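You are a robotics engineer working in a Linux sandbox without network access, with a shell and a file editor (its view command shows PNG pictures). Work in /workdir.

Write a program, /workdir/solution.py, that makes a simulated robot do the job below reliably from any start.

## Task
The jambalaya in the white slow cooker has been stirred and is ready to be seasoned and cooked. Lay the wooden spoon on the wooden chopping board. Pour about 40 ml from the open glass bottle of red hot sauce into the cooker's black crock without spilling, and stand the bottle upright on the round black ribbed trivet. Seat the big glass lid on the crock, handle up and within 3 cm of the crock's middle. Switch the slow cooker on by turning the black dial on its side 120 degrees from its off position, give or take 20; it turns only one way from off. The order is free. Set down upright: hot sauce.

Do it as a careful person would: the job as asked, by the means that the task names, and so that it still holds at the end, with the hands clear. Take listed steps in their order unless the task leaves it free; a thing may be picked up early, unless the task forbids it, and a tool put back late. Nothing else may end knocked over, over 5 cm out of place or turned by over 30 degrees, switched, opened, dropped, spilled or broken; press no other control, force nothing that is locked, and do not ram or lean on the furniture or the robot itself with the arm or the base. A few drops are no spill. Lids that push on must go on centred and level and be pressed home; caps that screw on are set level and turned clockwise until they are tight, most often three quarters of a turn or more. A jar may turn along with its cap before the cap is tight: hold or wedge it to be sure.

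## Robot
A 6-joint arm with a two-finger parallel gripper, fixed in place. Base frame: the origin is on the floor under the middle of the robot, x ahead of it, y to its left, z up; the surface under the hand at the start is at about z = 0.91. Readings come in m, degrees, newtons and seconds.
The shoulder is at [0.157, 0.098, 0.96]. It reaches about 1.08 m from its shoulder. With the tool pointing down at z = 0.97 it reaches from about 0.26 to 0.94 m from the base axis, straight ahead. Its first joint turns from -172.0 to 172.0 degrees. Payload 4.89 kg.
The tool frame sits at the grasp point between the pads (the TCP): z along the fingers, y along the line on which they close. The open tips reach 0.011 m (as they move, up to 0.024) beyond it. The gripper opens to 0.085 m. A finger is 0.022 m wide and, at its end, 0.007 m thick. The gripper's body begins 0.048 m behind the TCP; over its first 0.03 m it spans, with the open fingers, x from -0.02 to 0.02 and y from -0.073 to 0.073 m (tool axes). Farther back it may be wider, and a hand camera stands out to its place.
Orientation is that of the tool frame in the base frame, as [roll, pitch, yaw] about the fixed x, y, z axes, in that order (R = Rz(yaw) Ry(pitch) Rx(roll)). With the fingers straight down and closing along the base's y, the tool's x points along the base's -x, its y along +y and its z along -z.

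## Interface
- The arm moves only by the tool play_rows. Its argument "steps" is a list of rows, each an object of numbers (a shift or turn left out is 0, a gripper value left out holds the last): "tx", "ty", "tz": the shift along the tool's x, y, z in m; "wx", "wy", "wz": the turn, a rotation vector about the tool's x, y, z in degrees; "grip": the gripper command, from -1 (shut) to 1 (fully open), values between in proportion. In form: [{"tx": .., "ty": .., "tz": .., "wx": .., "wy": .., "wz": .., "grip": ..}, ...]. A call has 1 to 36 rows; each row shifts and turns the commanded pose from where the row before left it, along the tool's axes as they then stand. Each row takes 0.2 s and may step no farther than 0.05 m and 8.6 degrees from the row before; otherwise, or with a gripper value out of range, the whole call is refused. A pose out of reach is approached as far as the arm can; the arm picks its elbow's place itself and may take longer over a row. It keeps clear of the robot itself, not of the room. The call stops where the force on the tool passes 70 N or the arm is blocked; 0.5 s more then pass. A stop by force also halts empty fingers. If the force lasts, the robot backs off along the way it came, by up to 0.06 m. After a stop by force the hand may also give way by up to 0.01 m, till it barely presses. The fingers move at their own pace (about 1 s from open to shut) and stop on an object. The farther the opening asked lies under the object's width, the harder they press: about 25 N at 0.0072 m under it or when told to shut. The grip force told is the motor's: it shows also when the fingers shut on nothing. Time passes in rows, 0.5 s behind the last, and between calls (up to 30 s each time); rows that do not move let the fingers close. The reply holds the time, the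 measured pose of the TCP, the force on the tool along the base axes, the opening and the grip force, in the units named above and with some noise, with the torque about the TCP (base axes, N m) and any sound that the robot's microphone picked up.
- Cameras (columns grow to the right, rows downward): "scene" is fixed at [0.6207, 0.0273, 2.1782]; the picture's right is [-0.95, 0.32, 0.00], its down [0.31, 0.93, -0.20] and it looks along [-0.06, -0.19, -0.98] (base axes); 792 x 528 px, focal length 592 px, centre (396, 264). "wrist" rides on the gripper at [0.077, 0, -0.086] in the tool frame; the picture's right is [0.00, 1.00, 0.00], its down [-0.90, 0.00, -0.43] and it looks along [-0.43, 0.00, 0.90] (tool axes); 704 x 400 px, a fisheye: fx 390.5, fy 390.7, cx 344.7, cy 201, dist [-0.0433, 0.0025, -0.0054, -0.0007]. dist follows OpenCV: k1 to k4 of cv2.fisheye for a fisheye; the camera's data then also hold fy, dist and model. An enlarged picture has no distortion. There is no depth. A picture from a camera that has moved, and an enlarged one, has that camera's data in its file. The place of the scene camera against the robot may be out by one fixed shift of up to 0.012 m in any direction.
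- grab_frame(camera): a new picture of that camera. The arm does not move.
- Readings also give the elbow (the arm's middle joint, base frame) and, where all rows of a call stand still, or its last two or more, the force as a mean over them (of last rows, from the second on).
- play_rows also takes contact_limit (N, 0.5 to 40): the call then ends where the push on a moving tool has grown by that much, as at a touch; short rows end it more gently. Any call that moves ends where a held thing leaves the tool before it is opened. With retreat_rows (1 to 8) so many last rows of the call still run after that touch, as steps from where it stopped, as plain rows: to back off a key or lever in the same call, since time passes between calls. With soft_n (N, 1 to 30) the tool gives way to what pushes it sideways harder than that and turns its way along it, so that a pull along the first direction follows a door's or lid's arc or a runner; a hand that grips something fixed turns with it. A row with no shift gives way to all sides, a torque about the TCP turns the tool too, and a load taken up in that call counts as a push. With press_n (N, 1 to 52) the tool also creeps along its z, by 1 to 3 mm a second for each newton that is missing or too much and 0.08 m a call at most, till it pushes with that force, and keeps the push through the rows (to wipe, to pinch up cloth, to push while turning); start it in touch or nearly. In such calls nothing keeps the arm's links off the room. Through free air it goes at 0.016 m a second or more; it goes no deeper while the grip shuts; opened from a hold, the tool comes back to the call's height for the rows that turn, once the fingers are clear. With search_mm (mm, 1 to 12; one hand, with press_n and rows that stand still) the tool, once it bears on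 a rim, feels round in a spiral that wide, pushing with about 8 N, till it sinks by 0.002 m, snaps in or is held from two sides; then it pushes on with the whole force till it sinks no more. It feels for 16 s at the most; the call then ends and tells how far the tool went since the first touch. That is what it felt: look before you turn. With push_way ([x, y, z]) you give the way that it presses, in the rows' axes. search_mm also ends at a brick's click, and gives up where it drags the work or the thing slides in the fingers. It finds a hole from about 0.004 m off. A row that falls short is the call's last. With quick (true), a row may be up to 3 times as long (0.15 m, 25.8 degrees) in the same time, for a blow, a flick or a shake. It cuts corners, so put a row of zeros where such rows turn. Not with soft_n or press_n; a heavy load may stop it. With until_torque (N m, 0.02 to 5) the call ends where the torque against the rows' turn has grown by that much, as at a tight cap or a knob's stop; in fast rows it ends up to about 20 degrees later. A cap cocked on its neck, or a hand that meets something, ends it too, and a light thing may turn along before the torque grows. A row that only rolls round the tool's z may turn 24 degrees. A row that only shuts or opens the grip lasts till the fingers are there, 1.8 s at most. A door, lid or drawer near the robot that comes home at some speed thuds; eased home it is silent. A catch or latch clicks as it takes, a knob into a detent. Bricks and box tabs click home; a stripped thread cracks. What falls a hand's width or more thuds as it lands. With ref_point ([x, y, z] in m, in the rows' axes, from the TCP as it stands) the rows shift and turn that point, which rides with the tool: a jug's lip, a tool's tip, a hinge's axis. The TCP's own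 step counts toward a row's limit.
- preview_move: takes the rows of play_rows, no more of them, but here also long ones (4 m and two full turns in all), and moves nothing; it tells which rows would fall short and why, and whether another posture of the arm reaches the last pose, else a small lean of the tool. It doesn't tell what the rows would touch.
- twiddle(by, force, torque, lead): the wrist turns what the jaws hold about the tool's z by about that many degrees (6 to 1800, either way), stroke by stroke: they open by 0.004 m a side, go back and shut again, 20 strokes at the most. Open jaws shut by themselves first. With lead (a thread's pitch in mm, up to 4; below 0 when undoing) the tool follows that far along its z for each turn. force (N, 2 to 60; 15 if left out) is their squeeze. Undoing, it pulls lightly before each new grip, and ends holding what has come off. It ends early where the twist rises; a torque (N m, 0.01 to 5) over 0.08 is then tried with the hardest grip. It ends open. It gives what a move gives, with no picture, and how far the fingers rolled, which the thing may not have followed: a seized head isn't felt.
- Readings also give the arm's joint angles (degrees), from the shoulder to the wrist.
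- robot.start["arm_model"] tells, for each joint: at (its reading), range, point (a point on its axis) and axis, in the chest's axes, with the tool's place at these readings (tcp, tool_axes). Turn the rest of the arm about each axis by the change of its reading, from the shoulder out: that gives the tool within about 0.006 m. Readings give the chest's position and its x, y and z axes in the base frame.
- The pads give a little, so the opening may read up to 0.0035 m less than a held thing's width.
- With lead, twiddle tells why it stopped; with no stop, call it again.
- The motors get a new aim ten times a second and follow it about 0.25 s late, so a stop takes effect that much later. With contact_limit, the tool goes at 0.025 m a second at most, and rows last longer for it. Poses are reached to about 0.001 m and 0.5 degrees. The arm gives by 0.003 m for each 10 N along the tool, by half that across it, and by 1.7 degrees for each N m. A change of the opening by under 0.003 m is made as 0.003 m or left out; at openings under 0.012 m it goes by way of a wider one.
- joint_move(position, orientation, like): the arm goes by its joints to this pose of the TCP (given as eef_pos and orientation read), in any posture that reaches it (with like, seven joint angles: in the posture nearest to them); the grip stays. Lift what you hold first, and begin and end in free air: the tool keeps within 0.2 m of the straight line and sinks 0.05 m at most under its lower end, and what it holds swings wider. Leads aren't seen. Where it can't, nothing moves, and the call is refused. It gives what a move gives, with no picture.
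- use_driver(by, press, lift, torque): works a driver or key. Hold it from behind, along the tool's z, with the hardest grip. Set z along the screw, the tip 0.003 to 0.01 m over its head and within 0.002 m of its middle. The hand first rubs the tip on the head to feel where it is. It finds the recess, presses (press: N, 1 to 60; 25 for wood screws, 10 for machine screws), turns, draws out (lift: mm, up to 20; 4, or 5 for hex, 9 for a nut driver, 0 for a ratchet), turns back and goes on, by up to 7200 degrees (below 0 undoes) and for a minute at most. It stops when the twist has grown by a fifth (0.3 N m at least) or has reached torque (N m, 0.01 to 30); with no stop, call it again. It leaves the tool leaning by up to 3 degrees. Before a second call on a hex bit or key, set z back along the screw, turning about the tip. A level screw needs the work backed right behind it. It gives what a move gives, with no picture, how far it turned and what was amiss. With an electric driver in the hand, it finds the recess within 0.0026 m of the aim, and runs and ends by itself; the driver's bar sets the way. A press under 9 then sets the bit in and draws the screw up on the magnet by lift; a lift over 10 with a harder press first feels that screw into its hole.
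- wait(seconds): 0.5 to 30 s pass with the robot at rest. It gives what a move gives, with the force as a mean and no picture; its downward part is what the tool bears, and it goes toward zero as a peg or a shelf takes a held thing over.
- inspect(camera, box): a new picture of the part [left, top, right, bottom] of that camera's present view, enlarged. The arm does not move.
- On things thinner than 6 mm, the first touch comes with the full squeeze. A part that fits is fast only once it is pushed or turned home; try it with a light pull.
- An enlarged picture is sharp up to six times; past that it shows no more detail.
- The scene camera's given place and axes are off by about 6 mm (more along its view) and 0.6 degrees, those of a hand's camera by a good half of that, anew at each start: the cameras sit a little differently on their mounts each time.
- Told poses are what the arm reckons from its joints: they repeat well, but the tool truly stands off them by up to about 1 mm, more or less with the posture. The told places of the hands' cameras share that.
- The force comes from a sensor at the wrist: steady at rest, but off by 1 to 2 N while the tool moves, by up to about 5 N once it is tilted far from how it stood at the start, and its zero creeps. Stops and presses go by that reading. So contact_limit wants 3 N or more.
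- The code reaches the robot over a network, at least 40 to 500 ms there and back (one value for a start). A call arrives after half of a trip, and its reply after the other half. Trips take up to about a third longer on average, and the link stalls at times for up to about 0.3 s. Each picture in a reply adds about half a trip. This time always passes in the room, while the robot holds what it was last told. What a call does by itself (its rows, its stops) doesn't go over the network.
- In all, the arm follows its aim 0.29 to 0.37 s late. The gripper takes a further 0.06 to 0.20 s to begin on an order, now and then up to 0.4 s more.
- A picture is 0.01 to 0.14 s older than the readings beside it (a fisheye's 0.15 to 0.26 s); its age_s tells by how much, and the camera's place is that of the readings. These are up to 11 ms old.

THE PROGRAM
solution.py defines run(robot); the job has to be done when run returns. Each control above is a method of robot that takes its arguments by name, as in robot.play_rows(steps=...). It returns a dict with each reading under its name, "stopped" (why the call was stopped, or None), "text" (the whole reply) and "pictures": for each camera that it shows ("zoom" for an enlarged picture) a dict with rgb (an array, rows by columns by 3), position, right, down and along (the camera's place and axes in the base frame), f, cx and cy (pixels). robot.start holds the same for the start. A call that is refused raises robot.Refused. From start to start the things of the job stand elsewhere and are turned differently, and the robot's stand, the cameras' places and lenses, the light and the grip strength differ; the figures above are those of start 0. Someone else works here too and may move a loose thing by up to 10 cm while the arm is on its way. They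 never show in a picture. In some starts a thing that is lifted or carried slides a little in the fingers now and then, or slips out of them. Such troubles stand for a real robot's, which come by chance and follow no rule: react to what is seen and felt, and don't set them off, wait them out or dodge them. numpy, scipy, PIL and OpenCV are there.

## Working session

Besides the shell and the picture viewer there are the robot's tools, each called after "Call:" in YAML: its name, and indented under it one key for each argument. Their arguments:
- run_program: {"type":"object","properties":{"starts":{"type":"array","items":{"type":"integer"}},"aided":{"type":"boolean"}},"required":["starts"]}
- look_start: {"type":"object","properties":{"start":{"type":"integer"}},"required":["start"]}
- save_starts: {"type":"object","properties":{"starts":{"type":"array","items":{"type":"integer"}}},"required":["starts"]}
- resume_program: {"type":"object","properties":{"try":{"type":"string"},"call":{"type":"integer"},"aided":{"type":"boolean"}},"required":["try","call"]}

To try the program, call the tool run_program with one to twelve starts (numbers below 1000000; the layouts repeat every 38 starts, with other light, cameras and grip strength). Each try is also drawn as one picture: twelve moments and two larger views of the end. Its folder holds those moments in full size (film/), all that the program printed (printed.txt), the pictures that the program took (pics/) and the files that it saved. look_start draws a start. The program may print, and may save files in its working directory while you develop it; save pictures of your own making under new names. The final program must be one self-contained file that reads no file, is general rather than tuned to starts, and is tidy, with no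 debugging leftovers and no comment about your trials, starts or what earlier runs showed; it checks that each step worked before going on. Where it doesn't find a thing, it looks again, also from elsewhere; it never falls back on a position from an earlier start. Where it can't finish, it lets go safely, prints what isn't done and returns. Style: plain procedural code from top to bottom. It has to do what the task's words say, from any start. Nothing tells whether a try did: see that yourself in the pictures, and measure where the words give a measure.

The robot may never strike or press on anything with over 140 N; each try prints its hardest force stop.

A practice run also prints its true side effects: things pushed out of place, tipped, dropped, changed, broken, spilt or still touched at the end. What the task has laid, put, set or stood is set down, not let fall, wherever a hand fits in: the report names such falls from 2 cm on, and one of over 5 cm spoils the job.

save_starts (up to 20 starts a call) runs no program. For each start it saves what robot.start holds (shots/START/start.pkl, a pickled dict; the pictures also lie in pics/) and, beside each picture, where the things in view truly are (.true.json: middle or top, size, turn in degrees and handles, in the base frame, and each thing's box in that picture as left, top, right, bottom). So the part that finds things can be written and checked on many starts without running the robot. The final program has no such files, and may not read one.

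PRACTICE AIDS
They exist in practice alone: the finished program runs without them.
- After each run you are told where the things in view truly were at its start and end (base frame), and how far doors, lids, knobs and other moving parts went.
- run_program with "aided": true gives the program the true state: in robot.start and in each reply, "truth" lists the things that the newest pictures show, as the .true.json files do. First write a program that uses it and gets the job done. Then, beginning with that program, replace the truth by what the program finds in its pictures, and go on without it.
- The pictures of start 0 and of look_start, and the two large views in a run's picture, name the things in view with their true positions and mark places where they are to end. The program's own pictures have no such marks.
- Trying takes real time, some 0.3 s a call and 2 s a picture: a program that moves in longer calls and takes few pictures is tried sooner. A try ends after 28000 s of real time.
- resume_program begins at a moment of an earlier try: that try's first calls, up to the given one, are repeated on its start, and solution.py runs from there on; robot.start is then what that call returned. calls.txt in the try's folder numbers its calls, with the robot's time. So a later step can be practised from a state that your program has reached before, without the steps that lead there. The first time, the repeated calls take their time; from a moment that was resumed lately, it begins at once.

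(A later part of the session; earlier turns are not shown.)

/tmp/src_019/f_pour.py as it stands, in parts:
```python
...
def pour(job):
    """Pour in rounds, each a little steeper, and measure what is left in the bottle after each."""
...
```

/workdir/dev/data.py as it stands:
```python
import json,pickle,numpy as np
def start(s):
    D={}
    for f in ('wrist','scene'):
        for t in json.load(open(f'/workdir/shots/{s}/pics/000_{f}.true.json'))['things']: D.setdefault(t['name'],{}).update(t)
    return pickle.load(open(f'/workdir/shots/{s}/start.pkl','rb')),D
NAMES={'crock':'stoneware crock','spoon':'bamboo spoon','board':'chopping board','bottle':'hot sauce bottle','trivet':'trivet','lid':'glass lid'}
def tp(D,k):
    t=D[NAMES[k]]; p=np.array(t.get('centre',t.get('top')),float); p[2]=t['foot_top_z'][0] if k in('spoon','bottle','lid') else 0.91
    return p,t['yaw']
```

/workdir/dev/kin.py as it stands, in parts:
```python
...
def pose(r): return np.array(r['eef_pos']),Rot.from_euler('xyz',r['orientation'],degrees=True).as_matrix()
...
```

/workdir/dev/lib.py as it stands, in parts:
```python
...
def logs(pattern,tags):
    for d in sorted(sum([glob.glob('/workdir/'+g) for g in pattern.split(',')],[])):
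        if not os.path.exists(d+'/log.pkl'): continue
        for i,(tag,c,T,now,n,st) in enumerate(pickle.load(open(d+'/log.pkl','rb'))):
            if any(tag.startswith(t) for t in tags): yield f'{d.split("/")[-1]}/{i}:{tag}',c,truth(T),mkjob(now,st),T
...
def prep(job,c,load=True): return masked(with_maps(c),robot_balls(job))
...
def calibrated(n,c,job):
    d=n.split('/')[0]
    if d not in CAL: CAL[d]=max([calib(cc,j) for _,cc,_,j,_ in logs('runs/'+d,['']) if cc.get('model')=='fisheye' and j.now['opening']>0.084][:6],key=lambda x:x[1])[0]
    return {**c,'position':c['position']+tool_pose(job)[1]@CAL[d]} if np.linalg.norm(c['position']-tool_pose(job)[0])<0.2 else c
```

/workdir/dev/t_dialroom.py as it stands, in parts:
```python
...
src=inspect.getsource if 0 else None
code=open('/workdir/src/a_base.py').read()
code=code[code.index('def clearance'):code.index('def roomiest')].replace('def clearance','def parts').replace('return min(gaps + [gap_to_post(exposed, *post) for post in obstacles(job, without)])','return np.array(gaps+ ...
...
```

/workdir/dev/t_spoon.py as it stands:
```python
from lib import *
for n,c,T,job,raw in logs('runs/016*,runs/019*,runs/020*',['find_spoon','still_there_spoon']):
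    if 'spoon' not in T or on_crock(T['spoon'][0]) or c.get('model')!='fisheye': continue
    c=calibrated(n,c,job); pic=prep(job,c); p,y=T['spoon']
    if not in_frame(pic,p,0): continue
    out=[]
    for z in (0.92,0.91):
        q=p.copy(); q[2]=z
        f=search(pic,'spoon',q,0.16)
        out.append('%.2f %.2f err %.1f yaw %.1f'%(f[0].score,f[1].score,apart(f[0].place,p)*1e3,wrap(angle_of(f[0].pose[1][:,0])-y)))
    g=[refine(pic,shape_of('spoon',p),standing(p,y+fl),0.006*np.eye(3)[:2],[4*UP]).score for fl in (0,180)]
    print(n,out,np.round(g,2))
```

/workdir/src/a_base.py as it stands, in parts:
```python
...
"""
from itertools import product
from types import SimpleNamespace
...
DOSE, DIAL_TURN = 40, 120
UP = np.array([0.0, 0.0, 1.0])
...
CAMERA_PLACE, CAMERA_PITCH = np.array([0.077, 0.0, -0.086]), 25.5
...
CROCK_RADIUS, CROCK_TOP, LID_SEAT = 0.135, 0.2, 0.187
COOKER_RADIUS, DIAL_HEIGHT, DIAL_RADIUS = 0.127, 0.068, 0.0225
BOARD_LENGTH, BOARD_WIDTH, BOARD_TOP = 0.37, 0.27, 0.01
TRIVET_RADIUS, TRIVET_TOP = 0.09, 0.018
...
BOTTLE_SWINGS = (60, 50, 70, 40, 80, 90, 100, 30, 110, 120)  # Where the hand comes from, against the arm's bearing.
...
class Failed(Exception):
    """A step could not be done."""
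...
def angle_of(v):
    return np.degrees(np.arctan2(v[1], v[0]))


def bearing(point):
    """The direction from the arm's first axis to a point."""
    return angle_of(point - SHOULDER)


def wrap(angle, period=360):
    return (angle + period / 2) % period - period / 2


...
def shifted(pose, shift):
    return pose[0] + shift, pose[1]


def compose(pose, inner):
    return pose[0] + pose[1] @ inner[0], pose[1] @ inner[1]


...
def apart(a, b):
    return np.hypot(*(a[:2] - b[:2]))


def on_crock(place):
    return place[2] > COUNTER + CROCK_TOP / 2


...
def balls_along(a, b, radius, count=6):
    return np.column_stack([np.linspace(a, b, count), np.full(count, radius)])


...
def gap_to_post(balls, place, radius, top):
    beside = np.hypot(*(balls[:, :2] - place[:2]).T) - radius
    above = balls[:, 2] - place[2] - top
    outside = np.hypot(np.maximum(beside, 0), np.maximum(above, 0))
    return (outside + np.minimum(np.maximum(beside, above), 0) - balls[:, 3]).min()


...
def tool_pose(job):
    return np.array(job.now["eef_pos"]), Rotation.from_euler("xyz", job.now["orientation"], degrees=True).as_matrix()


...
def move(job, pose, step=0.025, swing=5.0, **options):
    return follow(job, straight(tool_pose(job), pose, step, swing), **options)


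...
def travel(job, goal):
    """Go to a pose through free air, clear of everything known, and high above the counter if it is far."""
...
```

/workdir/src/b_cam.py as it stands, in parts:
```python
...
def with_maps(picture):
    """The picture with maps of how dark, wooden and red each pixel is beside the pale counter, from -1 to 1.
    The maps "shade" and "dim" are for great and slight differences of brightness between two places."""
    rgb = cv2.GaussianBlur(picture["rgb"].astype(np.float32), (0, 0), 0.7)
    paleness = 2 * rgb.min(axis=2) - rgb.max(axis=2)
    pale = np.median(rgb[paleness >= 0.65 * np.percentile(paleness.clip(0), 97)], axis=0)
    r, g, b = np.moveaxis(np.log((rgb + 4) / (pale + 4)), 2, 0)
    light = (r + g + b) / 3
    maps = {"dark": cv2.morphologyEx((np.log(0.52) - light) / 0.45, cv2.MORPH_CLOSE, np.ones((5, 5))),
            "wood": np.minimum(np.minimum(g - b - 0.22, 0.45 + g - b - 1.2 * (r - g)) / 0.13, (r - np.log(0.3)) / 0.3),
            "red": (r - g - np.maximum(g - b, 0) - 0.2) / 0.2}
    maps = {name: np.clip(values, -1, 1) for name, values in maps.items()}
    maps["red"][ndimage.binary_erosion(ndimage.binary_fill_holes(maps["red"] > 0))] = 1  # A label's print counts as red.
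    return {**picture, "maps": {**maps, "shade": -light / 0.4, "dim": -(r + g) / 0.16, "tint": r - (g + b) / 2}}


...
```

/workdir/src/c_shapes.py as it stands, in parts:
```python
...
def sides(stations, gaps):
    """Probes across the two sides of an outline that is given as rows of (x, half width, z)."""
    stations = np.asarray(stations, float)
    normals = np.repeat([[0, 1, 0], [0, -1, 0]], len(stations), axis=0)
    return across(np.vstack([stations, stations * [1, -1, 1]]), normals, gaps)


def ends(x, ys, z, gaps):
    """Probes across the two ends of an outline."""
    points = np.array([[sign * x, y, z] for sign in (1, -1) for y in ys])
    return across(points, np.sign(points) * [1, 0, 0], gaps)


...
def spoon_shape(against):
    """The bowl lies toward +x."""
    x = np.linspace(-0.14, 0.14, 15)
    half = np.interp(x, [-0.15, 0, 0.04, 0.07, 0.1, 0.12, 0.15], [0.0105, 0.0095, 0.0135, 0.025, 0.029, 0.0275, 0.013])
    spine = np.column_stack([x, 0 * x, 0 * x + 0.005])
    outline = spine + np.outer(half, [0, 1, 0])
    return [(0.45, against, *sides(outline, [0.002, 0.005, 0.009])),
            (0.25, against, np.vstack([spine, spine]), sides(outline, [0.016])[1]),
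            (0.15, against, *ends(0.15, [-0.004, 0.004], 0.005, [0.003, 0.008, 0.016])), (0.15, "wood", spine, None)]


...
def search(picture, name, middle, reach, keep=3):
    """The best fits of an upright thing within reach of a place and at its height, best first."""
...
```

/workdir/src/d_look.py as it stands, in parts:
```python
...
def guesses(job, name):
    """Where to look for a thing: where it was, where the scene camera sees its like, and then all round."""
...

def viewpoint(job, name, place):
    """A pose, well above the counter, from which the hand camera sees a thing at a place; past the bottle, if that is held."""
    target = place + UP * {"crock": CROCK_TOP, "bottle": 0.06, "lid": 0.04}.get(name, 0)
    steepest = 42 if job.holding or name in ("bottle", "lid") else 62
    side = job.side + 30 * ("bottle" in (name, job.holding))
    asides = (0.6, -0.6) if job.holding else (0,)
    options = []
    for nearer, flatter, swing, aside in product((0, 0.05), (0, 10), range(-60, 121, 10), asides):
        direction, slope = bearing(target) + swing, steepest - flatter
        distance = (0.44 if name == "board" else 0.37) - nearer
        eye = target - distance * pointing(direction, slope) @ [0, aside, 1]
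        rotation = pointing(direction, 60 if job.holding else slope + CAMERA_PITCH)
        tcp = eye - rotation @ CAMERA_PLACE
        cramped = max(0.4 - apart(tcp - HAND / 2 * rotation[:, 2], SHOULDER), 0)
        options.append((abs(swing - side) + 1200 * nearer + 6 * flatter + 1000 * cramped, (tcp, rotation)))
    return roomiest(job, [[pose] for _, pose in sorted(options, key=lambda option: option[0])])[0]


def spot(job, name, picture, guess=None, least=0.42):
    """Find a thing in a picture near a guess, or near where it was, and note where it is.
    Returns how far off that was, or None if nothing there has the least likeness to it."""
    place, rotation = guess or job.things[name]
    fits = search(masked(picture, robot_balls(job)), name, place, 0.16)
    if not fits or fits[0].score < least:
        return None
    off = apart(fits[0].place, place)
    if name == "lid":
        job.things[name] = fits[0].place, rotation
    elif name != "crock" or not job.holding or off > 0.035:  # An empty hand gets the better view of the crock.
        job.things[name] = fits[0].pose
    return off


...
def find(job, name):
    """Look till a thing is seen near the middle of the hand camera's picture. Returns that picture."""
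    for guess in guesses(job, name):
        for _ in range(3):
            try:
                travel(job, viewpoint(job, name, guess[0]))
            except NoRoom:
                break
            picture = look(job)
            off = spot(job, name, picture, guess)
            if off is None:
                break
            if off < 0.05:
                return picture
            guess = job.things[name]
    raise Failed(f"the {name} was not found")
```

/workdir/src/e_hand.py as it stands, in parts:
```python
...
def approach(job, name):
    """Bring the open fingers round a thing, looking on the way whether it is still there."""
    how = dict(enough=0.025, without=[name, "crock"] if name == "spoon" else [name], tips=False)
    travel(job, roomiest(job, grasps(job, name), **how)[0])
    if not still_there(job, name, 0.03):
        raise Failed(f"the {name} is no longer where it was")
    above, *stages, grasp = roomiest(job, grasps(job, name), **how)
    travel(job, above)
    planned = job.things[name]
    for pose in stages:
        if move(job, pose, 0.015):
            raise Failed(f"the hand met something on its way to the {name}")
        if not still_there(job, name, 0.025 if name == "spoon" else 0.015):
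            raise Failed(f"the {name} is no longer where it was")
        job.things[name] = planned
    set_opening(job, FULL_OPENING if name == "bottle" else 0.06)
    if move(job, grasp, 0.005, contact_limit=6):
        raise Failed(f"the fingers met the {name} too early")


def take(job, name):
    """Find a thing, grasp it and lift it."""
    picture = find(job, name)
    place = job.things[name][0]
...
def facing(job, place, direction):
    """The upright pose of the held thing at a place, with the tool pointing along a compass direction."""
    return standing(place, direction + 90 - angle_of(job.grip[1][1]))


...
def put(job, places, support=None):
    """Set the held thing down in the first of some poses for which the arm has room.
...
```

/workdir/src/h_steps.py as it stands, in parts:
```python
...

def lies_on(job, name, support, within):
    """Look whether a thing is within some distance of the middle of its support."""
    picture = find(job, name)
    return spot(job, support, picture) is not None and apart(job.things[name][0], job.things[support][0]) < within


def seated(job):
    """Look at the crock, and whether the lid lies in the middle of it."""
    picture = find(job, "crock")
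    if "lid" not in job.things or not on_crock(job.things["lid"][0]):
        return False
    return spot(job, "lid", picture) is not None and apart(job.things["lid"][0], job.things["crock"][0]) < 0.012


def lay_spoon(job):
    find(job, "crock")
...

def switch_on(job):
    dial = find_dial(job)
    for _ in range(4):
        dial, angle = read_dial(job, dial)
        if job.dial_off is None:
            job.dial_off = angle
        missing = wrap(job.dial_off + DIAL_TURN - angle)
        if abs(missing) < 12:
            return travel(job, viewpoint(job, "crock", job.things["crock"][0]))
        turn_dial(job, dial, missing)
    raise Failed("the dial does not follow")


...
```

View /workdir/view/a.png

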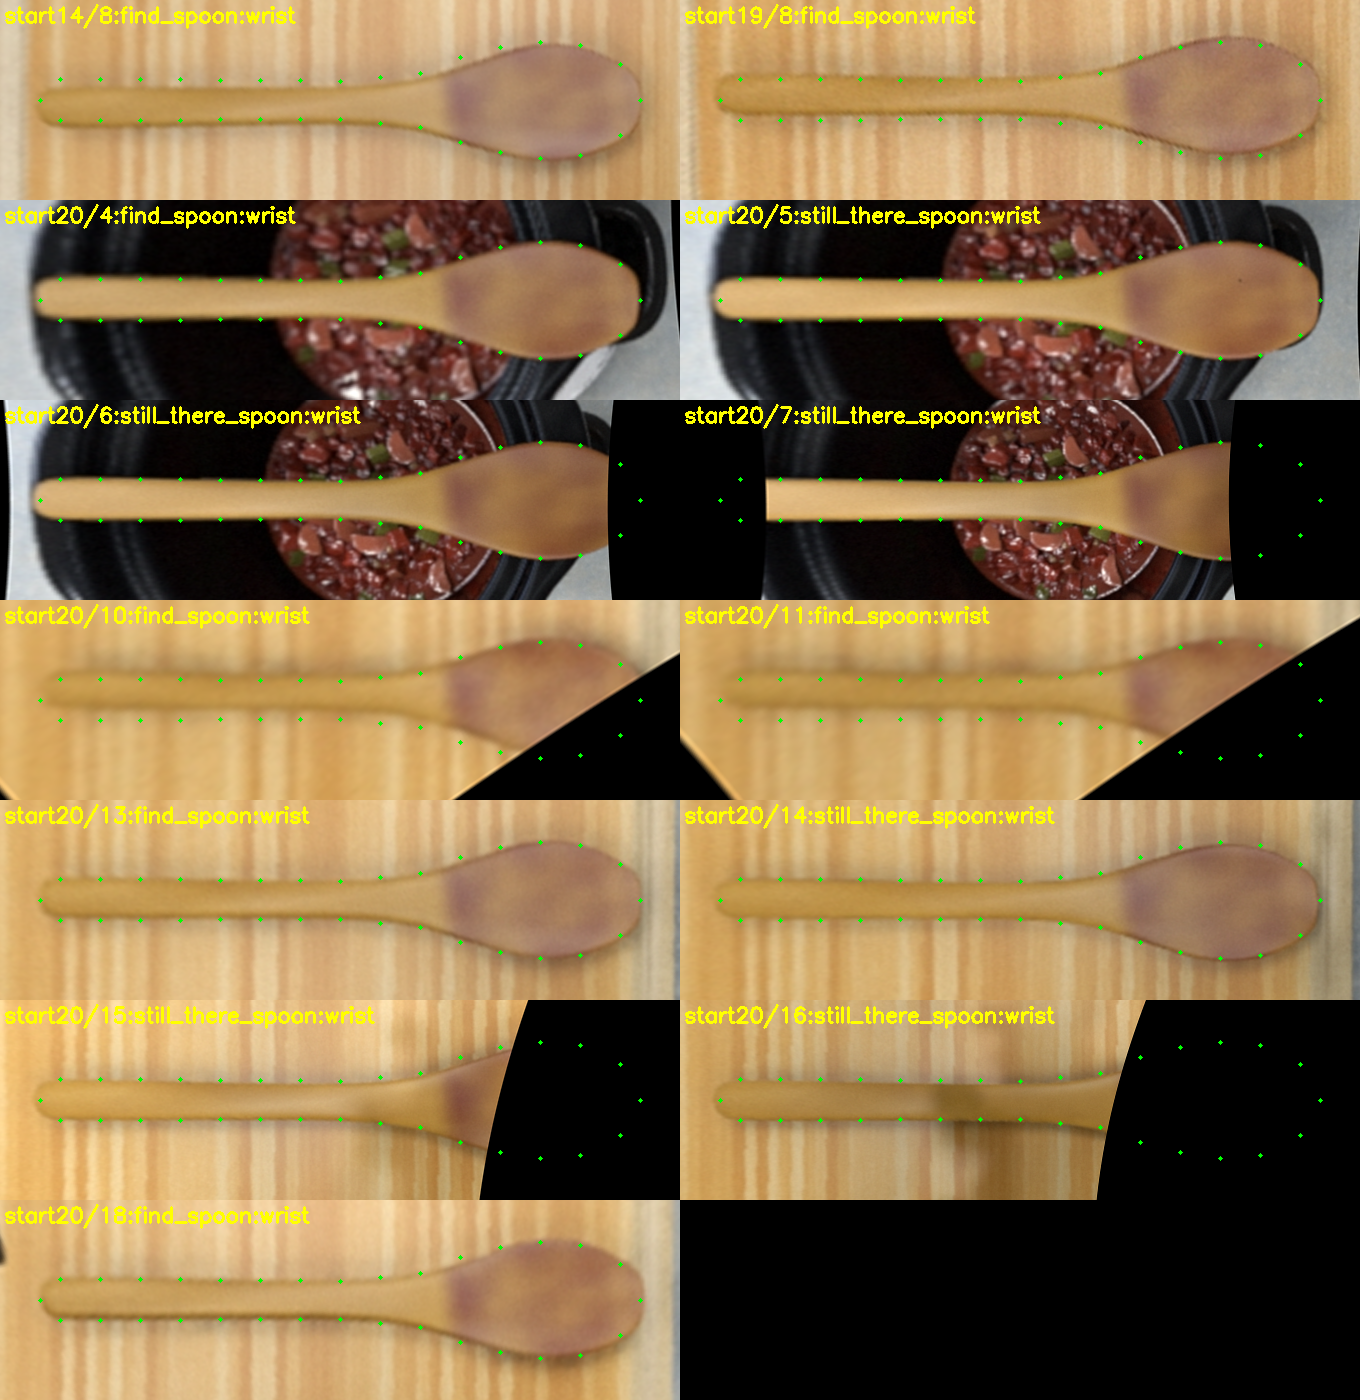

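```bash
cd /workdir && cp -r src /tmp/src_020 && python - <<'E'
import re
def sub(f,a,b):
    s=open(f).read(); assert s.count(a)==1,(f,a,s.count(a)); open(f,'w').write(s.replace(a,b))
sub('src/b_cam.py','''    The maps "shade" and "dim" are for great and slight differences of brightness between two places."""''',
'''    The other maps are for comparing two places: by great or slight differences of brightness, and by colour."""''')
sub('src/b_cam.py','''    return {**picture, "maps": {**maps, "shade": -light / 0.4, "dim": -(r + g) / 0.16, "tint": r - (g + b) / 2}}
''','''    maps.update(shade=-light / 0.4, dim=-(r + g) / 0.16, stain=(r - 2 * g + b) / 0.1, tint=r - (g + b) / 2)
    return {**picture, "maps": maps}
''')
sub('src/c_shapes.py','''    """The bowl lies toward +x."""''','''    """The bowl lies toward +x, and is stained red."""''')
sub('src/c_shapes.py','''    return [(0.45, against, *sides(outline, [0.002, 0.005, 0.009])),
            (0.25, against, np.vstack([spine, spine]), sides(outline, [0.016])[1]),
            (0.15, against, *ends(0.15, [-0.004, 0.004], 0.005, [0.003, 0.008, 0.016])), (0.15, "wood", spine, None)]
''','''    stain = np.linspace([0.06, 0, 0.005], [0.11, 0, 0.005], 8)
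    return [(0.4, against, *sides(outline, [0.002, 0.005, 0.009])), (0.15, "wood", spine, None),
            (0.2, against, np.vstack([spine, spine]), sides(outline, [0.016])[1]),
            (0.1, against, *ends(0.15, [-0.004, 0.004], 0.005, [0.003, 0.008, 0.016])),
            (0.15, "stain", stain, stain * [-1, 1, 1] + [0.105, 0, 0])]
''')
E
cd dev && python t_spoon.py; cat > t_spoon3.py <<'E'
from lib import *
for n,c,T,job,raw in logs('runs/019*,runs/020*',['find_spoon','still_there_spoon']):
    if 'spoon' not in T or not on_crock(T['spoon'][0]) or c.get('model')!='fisheye': continue
    c=calibrated(n,c,job); pic=prep(job,c); p,y=T['spoon']
    f=search(pic,'spoon',p,0.16)
    print(n,'%.2f %.2f err %.1f yaw %.1f'%(f[0].score,f[1].score,apart(f[0].place,p)*1e3,wrap(angle_of(f[0].pose[1][:,0])-y)))
E
python t_spoon3.py
```

```text
016_start10/19:find_spoon:wrist ['0.79 0.57 err 10.3 yaw -2.8', '0.75 0.57 err 5.5 yaw -1.6'] [0.78 0.59]
016_start4/27:find_spoon:wrist ['0.79 0.53 err 6.3 yaw -1.1', '0.78 0.52 err 6.2 yaw -1.5'] [0.8  0.57]
016_start6/21:find_spoon:wrist ['0.58 0.57 err 20.0 yaw -172.5', '0.62 0.59 err 12.3 yaw -1.3'] [0.62 0.59]
016_start6/22:find_spoon:wrist ['0.66 0.53 err 14.7 yaw -2.0', '0.65 0.53 err 10.8 yaw -2.0'] [0.65 0.57]
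016_start6/24:find_spoon:wrist ['0.68 0.53 err 7.5 yaw -0.8', '0.67 0.57 err 7.9 yaw -3.2'] [0.67 0.55]
016_start6/25:find_spoon:wrist ['0.65 0.52 err 13.5 yaw -2.5', '0.62 0.48 err 8.5 yaw -2.9'] [0.62 0.52]
016_start6/26:find_spoon:wrist ['0.76 0.56 err 7.7 yaw -0.8', '0.74 0.67 err 6.4 yaw -2.6'] [0.74 0.65]
016_start6/31:find_spoon:wrist ['0.77 0.49 err 6.3 yaw 2.9', '0.75 0.49 err 13.1 yaw 2.9'] [0.77 0.61]
016_start7/27:find_spoon:wrist ['0.76 0.56 err 6.8 yaw -1.3', '0.75 0.58 err 5.4 yaw -1.6'] [0.76 0.56]
016_start8/29:find_spoon:wrist ['0.81 0.55 err 5.0 yaw -2.0', '0.77 0.58 err 5.4 yaw -2.0'] [0.81 0.55]
016_start9/28:find_spoon:wrist ['0.81 0.60 err 7.5 yaw -2.0', '0.77 0.57 err 7.3 yaw -2.3'] [0.81 0.59]
019_start11/8:find_spoon:wrist ['0.72 0.52 err 5.3 yaw -2.4', '0.70 0.46 err 4.3 yaw -1.5'] [0.73 0.49]
019_start12/8:find_spoon:wrist ['0.69 0.52 err 7.9 yaw -2.4', '0.67 0.52 err 5.3 yaw -2.7'] [0.7  0.53]
019_start13/8:find_spoon:wrist ['0.71 0.49 err 1.7 yaw 1.1', '0.67 0.46 err 9.9 yaw 1.2'] [0.71 0.47]
019_start14/8:find_spoon:wrist ['0.71 0.47 err 6.6 yaw -0.0', '0.67 0.51 err 8.2 yaw -1.6'] [0.71 0.44]
019_start15/13:find_spoon:wrist ['0.74 0.53 err 7.1 yaw -2.2', '0.71 0.50 err 4.7 yaw -1.6'] [0.74 0.5 ]
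019_start16/8:find_spoon:wrist ['0.73 0.50 err 7.6 yaw -0.7', '0.70 0.52 err 5.3 yaw -0.6'] [0.76 0.54]
020_start15/8:find_spoon:wrist ['0.73 0.50 err 5.4 yaw -1.4', '0.70 0.52 err 2.7 yaw -1.1'] [0.74 0.5 ]
020_start19/8:find_spoon:wrist ['0.70 0.51 err 8.1 yaw -1.8', '0.68 0.48 err 5.1 yaw -0.4'] [0.7  0.51]
020_start20/10:find_spoon:wrist ['0.69 0.50 err 5.1 yaw 0.8', '0.67 0.54 err 14.2 yaw -4.4'] [0.69 0.56]
020_start20/11:find_spoon:wrist ['0.66 0.52 err 11.5 yaw -2.8', '0.65 0.49 err 14.8 yaw -4.0'] [0.66 0.56]
020_start20/13:find_spoon:wrist ['0.74 0.50 err 1.2 yaw 0.7', '0.70 0.51 err 4.1 yaw -0.9'] [0.75 0.49]
020_start20/14:still_there_spoon:wrist ['0.63 0.54 err 19.0 yaw -0.4', '0.63 0.54 err 10.1 yaw 0.8'] [0.72 0.49]
020_start20/15:still_there_spoon:wrist ['0.60 0.54 err 11.1 yaw 0.6', '0.61 0.58 err 10.4 yaw -0.2'] [0.6 0.6]
020_start20/16:still_there_spoon:wrist ['0.57 0.57 err 19.6 yaw -177.2', '0.61 0.57 err 19.8 yaw -177.0'] [0.53 0.64]
020_start20/18:find_spoon:wrist ['0.80 0.53 err 7.3 yaw -0.8', '0.78 0.54 err 5.2 yaw -1.1'] [0.8  0.55]
020_start21/8:find_spoon:wrist ['0.74 0.53 err 8.3 yaw -1.9', '0.70 0.50 err 5.6 yaw -1.3'] [0.74 0.55]
020_start23/8:find_spoon:wrist ['0.73 0.51 err 6.8 yaw -1.6', '0.70 0.51 err 5.0 yaw -1.0'] [0.72 0.54]
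020_start24/8:find_spoon:wrist ['0.73 0.51 err 9.7 yaw -1.0', '0.69 0.50 err 7.6 yaw -1.7'] [0.73 0.52]
020_start25/8:find_spoon:wrist ['0.72 0.50 err 4.8 yaw -2.0', '0.68 0.47 err 3.8 yaw -0.9'] [0.72 0.52]
020_start35/8:find_spoon:wrist ['0.72 0.44 err 3.5 yaw 0.0', '0.67 0.48 err 6.8 yaw -2.0'] [0.72 0.51]
019_start11/3:find_spoon:wrist 0.85 0.55 err 5.5 yaw 0.2
019_start12/3:find_spoon:wrist 0.84 0.84 err 3.1 yaw -0.2
019_start13/3:find_spoon:wrist 0.85 0.55 err 1.9 yaw -0.4
019_start14/3:find_spoon:wrist 0.83 0.53 err 1.3 yaw -0.1
019_start15/3:find_spoon:wrist 0.87 0.87 err 3.3 yaw -0.2
019_start15/8:find_spoon:wrist 0.82 0.81 err 3.5 yaw -0.6
019_start16/3:find_spoon:wrist 0.87 0.56 err 1.3 yaw -0.1
020_start15/4:find_spoon:wrist 0.87 0.87 err 3.5 yaw -0.3
020_start15/5:still_there_spoon:wrist 0.87 0.62 err 7.7 yaw -0.6
020_start15/6:still_there_spoon:wrist 0.80 0.63 err 7.4 yaw -0.9
020_start15/7:still_there_spoon:wrist 0.69 0.55 err 5.9 yaw -0.1
020_start19/4:find_spoon:wrist 0.85 0.55 err 5.5 yaw 0.4
020_start19/5:still_there_spoon:wrist 0.88 0.63 err 3.2 yaw 0.2
020_start19/6:still_there_spoon:wrist 0.80 0.62 err 7.6 yaw 0.5
020_start19/7:still_there_spoon:wrist 0.70 0.57 err 7.5 yaw 1.4
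020_start20/4:find_spoon:wrist 0.86 0.86 err 2.6 yaw 0.2
020_start20/5:still_there_spoon:wrist 0.86 0.64 err 5.9 yaw 0.0
020_start20/6:still_there_spoon:wrist 0.81 0.63 err 6.8 yaw 0.0
020_start20/7:still_there_spoon:wrist 0.68 0.57 err 3.7 yaw 0.4
020_start21/4:find_spoon:wrist 0.85 0.57 err 3.0 yaw -0.2
020_start21/5:still_there_spoon:wrist 0.88 0.64 err 5.5 yaw 0.1
020_start21/6:still_there_spoon:wrist 0.82 0.65 err 8.0 yaw -0.4
020_start21/7:still_there_spoon:wrist 0.70 0.60 err 7.8 yaw -0.3
020_start23/4:find_spoon:wrist 0.86 0.54 err 6.5 yaw 0.1
020_start23/5:still_there_spoon:wrist 0.86 0.63 err 7.6 yaw -0.1
020_start23/6:still_there_spoon:wrist 0.78 0.62 err 9.0 yaw -0.1
020_start23/7:still_there_spoon:wrist 0.68 0.58 err 3.9 yaw 0.3
020_start24/4:find_spoon:wrist 0.87 0.87 err 2.0 yaw -0.5
020_start24/5:still_there_spoon:wrist 0.86 0.65 err 1.4 yaw -0.3
020_start24/6:still_there_spoon:wrist 0.82 0.63 err 4.8 yaw -0.3
020_start24/7:still_there_spoon:wrist 0.67 0.55 err 7.6 yaw -1.2
020_start25/4:find_spoon:wrist 0.84 0.55 err 3.5 yaw -0.0
020_start25/5:still_there_spoon:wrist 0.86 0.61 err 8.1 yaw -0.2
020_start25/6:still_there_spoon:wrist 0.81 0.63 err 8.5 yaw -0.2
020_start25/7:still_there_spoon:wrist 0.68 0.56 err 3.8 yaw -0.1
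020_start35/4:find_spoon:wrist 0.85 0.55 err 2.1 yaw -0.1
020_start35/5:still_there_spoon:wrist 0.85 0.64 err 6.1 yaw -0.2
020_start35/6:still_there_spoon:wrist 0.77 0.59 err 6.5 yaw -0.3
020_start35/7:still_there_spoon:wrist 0.68 0.58 err 5.4 yaw -0.0
```

```bash
cd /workdir/dev && cat > t_false.py <<'E'
from lib import *
import collections
res=collections.defaultdict(list)
for n,c,T,job,raw in logs('runs/020*',['find_']):
    if c.get('model')!='fisheye' or job.holding: continue
    c=calibrated(n,c,job); pic=prep(job,c)
    tag=n.split(':')[1]
    name0=tag.split('_')[1] or None
    mid=compose(tool_pose(job),(CAMERA_PLACE,np.eye(3)))[0]
    ax=c['along']; aim=c['position']+np.array(ax)*(0.91-c['position'][2])/ax[2]
    for name in sys.argv[1:]:
        f=search(pic,name,aim,0.16)
        f=[x for x in f if name not in T or apart(x.place,T[name][0])>(0.2 if name=='spoon' else 0.09) or on_crock(T[name][0])]
        if f: res[name].append((round(float(f[0].score),2),n,f[0].place[:2].round(2)))
for k,v in res.items():
    print(k,len(v))
    for x in sorted(v,key=lambda x:-x[0])[:12]: print('  ',x)
E
python t_false.py spoon lid bottle trivet
```

```text
spoon 85
   (0.52, '020_start23/9:find_bottle:wrist', array([ 0.27, -0.29]))
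   (0.49, '020_start20/10:find_spoon:wrist', array([ 0.99, -0.29]))
   (0.49, '020_start21/2:find_crock:wrist', array([ 0.94, -0.3 ]))
   (0.49, '020_start25/9:find_bottle:wrist', array([ 0.28, -0.26]))
   (0.47, '020_start19/2:find_crock:wrist', array([ 0.88, -0.25]))
   (0.46, '020_start15/4:find_spoon:wrist', array([ 1.01, -0.23]))
   (0.46, '020_start24/2:find_crock:wrist', array([ 0.96, -0.35]))
   (0.45, '020_start20/19:find_bottle:wrist', array([ 0.65, -0.4 ]))
   (0.45, '020_start21/4:find_spoon:wrist', array([ 1.04, -0.38]))
   (0.45, '020_start23/4:find_spoon:wrist', array([ 0.93, -0.32]))
   (0.45, '020_start24/9:find_bottle:wrist', array([ 0.36, -0.38]))
   (0.45, '020_start25/4:find_spoon:wrist', array([ 0.95, -0.25]))
lid 97
   (0.41, '020_start24/32:find_dial_:wrist', array([ 0.87, -0.18]))
   (0.41, '020_start35/28:find_dial_:wrist', array([ 0.81, -0.23]))
   (0.4, '020_start20/44:find_dial_:wrist', array([ 0.87, -0.18]))
   (0.39, '020_start21/34:find_dial_:wrist', array([ 0.82, -0.18]))
   (0.39, '020_start23/31:find_dial_:wrist', array([ 0.82, -0.18]))
   (0.39, '020_start25/29:find_dial_:wrist', array([ 0.82, -0.13]))
   (0.38, '020_start19/32:find_dial_:wrist', array([ 0.84, -0.08]))
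   (0.37, '020_start15/9:find_bottle:wrist', array([ 0.56, -0.35]))
   (0.37, '020_start15/30:find_dial_:wrist', array([ 0.88, -0.12]))
   (0.34, '020_start23/9:find_bottle:wrist', array([ 0.36, -0.39]))
   (0.34, '020_start24/23:find_bottle:wrist', array([ 0.41, -0.03]))
   (0.33, '020_start15/2:find_crock:wrist', array([ 1.09, -0.34]))
bottle 94
   (0.6, '020_start20/17:find_crock:wrist', array([ 0.84, -0.34]))
   (0.58, '020_start35/2:find_crock:wrist', array([ 0.75, -0.27]))
   (0.58, '020_start35/4:find_spoon:wrist', array([ 0.75, -0.27]))
   (0.55, '020_start20/2:find_crock:wrist', array([ 0.88, -0.32]))
   (0.55, '020_start23/2:find_crock:wrist', array([ 0.76, -0.22]))
   (0.55, '020_start23/4:find_spoon:wrist', array([ 0.76, -0.21]))
   (0.55, '020_start25/4:find_spoon:wrist', array([ 0.84, -0.27]))
   (0.54, '020_start21/4:find_spoon:wrist', array([ 0.76, -0.21]))
   (0.53, '020_start19/2:find_crock:wrist', array([ 0.71, -0.22]))
   (0.53, '020_start25/2:find_crock:wrist', array([ 0.76, -0.27]))
   (0.52, '020_start15/4:find_spoon:wrist', array([ 0.79, -0.26]))
   (0.52, '020_start24/4:find_spoon:wrist', array([ 0.81, -0.21]))
trivet 88
   (0.41, '020_start20/2:find_crock:wrist', array([ 0.97, -0.41]))
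   (0.4, '020_start15/2:find_crock:wrist', array([ 0.98, -0.36]))
   (0.4, '020_start20/4:find_spoon:wrist', array([ 0.96, -0.41]))
   (0.4, '020_start21/4:find_spoon:wrist', array([ 0.93, -0.42]))
   (0.4, '020_start24/4:find_spoon:wrist', array([ 0.96, -0.42]))
   (0.39, '020_start15/4:find_spoon:wrist', array([ 0.98, -0.36]))
   (0.39, '020_start19/4:find_spoon:wrist', array([ 0.87, -0.29]))
   (0.39, '020_start21/2:find_crock:wrist', array([ 0.93, -0.42]))
   (0.39, '020_start25/2:find_crock:wrist', array([ 0.93, -0.36]))
   (0.39, '020_start25/4:find_spoon:wrist', array([ 0.92, -0.36]))
   (0.38, '020_start15/29:find_crock:wrist', array([ 0.99, -0.1 ]))
   (0.38, '020_start21/32:find_crock:wrist', array([ 0.93, -0.17]))
```

```bash
cd /workdir && python - <<'E'
def sub(f,a,b):
    s=open(f).read(); assert s.count(a)==1,(f,a,s.count(a)); open(f,'w').write(s.replace(a,b))
sub('src/a_base.py','from itertools import product','from itertools import cycle, product')
sub('src/d_look.py','''def viewpoint(job, name, place):''','''def viewpoint(job, name, place, side=0):''')
sub('src/d_look.py','''    side = job.side + 30 * ("bottle" in (name, job.holding))''','''    side += job.side + 30 * ("bottle" in (name, job.holding))''')
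sub('src/d_look.py','''def spot(job, name, picture, guess=None, least=0.42):''','''def behind_cooker(job, picture, place):
    sight = balls_along(picture["position"], place, 0, 30)
    return "crock" in job.things and gap_to_post(sight, job.things["crock"][0], COOKER_RADIUS, CROCK_TOP) < 0


def spot(job, name, picture, guess=None, least=0.42):''')
sub('src/d_look.py','''    if not fits or fits[0].score < least:''','''    if name != "crock" and not on_crock(place):
        fits = [fit for fit in fits if not behind_cooker(job, picture, fit.place)]
    if not fits or fits[0].score < least:''')
sub('src/d_look.py','''    """Look till a thing is seen near the middle of the hand camera's picture. Returns that picture."""
    for guess in guesses(job, name):
        for _ in range(3):
            try:
                travel(job, viewpoint(job, name, guess[0]))''','''    """Look, from changing sides, till a thing is near the middle of the hand camera's picture. Returns that picture."""
    for guess, side in zip(guesses(job, name), cycle((0, 40, -40))):
        for _ in range(3):
            try:
                travel(job, viewpoint(job, name, guess[0], side))''')
sub('src/d_look.py','''            off = spot(job, name, picture, guess)''','''            off = spot(job, name, picture, guess, 0.55 if name == "spoon" else 0.42)''')
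sub('src/e_hand.py','''0.025 if name == "spoon" else 0.015):''','''0.04 if name == "spoon" else 0.015):''')
sub('src/e_hand.py','''    if move(job, grasp, 0.005, contact_limit=6):
        raise Failed(f"the fingers met the {name} too early")
''','''    if move(job, grasp, 0.005, contact_limit=6):
        rise = (tool_pose(job)[0] - grasp[0] + 0.005) * UP
        if name != "spoon" or rise[2] > 2 * BOARD_TOP:
            raise Failed(f"the fingers met the {name} too early")
        move(job, shifted(grasp, rise))  # The fingertips have met the board, and closing makes them longer.
        job.things[name] = shifted(planned, rise)
''')
sub('src/h_steps.py','''def seated(job):
    """Look at the crock, and whether the lid lies in the middle of it."""
    picture = find(job, "crock")
    if "lid" not in job.things or not on_crock(job.things["lid"][0]):
        return False
    return spot(job, "lid", picture) is not None and apart(job.things["lid"][0], job.things["crock"][0]) < 0.012


''','')
s=open('src/h_steps.py').read()
a=s.index('def lies_on'); b=s.index('def switch_on')
s=s[:a]+'''def together(job, name, other, within):
    """Look at a thing, and whether the middle of another is within some distance of its own."""
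    picture = find(job, name)
    return spot(job, other, picture) is not None and apart(job.things[name][0], job.things[other][0]) < within


def lay_spoon(job):
    find(job, "crock")
    find(job, "board")
    take(job, "spoon")
    place, rotation = job.things["board"]
    direction = bearing(place) + wrap(angle_of(rotation[:, 0]) - bearing(place), 180)
    put(job, [facing(job, place + BOARD_TOP * UP, direction + flip) for flip in (0, 180)])
    if not together(job, "spoon", "board", 0.05):
        raise Failed("the spoon is not well on the board")


def season(job):
    take(job, "bottle")
    if job.poured < DOSE - 3:
        pour(job)
    find(job, "trivet")
    place = job.things["trivet"][0] + TRIVET_TOP * UP
    put(job, [facing(job, place, bearing(place) + swing) for swing in BOTTLE_SWINGS], "trivet")
    if not together(job, "bottle", "trivet", 0.04):
        raise Failed("the bottle does not stand well on the trivet")


def cover(job):
    if "spoon" not in job.things or on_crock(job.things["spoon"][0]):
        raise Failed("the spoon is in the lid's way")
    find(job, "crock")
    take(job, "lid")
    place = job.things["crock"][0] + LID_SEAT * UP
    put(job, [facing(job, place, bearing(place) + swing) for swing in (0, 15, -15, 30)], "crock")
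    if not together(job, "crock", "lid", 0.012):
        raise Failed("the lid is not seated")


'''+s[b:]
open('src/h_steps.py','w').write(s)
E
dev/mk.sh dev; cd dev; python fake.py 0 0 2>&1 | grep -v "^      rows" | head -50; sed -n 20,30p ../runs/020_start20/calls.txt
```

```text
 1189  7279 57947 solution.py
0  Done. 38 ml were poured.
1  Done. 38 ml were poured.
2  Done. 38 ml were poured.
3  Done. 38 ml were poured.
4  Done. 38 ml were poured.
5  Done. 39 ml were poured.
6  Done. 39 ml were poured.
7  Done. 38 ml were poured.
8  Done. 38 ml were poured.
9  Done. 38 ml were poured.
10  Done. 38 ml were poured.
11  Done. 38 ml were poured.
12  Done. 37 ml were poured.
13  Done. 38 ml were poured.
14  Done. 38 ml were poured.
15  Done. 38 ml were poured.
16  Done. 39 ml were poured.
17  Done. 38 ml were poured.
18  Done. 37 ml were poured.
19  Done. 38 ml were poured.
20  Done. 38 ml were poured.
21  Done. 39 ml were poured.
22  Done. 38 ml were poured.
23  Done. 38 ml were poured.
24  Done. 38 ml were poured.
25  Done. 37 ml were poured.
26  Done. 39 ml were poured.
27  Done. 39 ml were poured.
28  Done. 37 ml were poured.
29  Done. 38 ml were poured.
30  Done. 38 ml were poured.
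31  Done. 39 ml were poured.
32  Done. 38 ml were poured.
33  Done. 38 ml were poured.
34  Done. 38 ml were poured.
35  Done. 38 ml were poured.
36  Done. 38 ml were poured.
37  Done. 38 ml were poured.
20 36.8 s play_rows
21 39.9 s play_rows
22 42.0 s play_rows
23 45.7 s play_rows
24 53.4 s play_rows
25 55.5 s play_rows
26 58.1 s play_rows
27 60.0 s play_rows
28 64.5 s play_rows
29 65.8 s wait
30 66.1 s grab_frame
```

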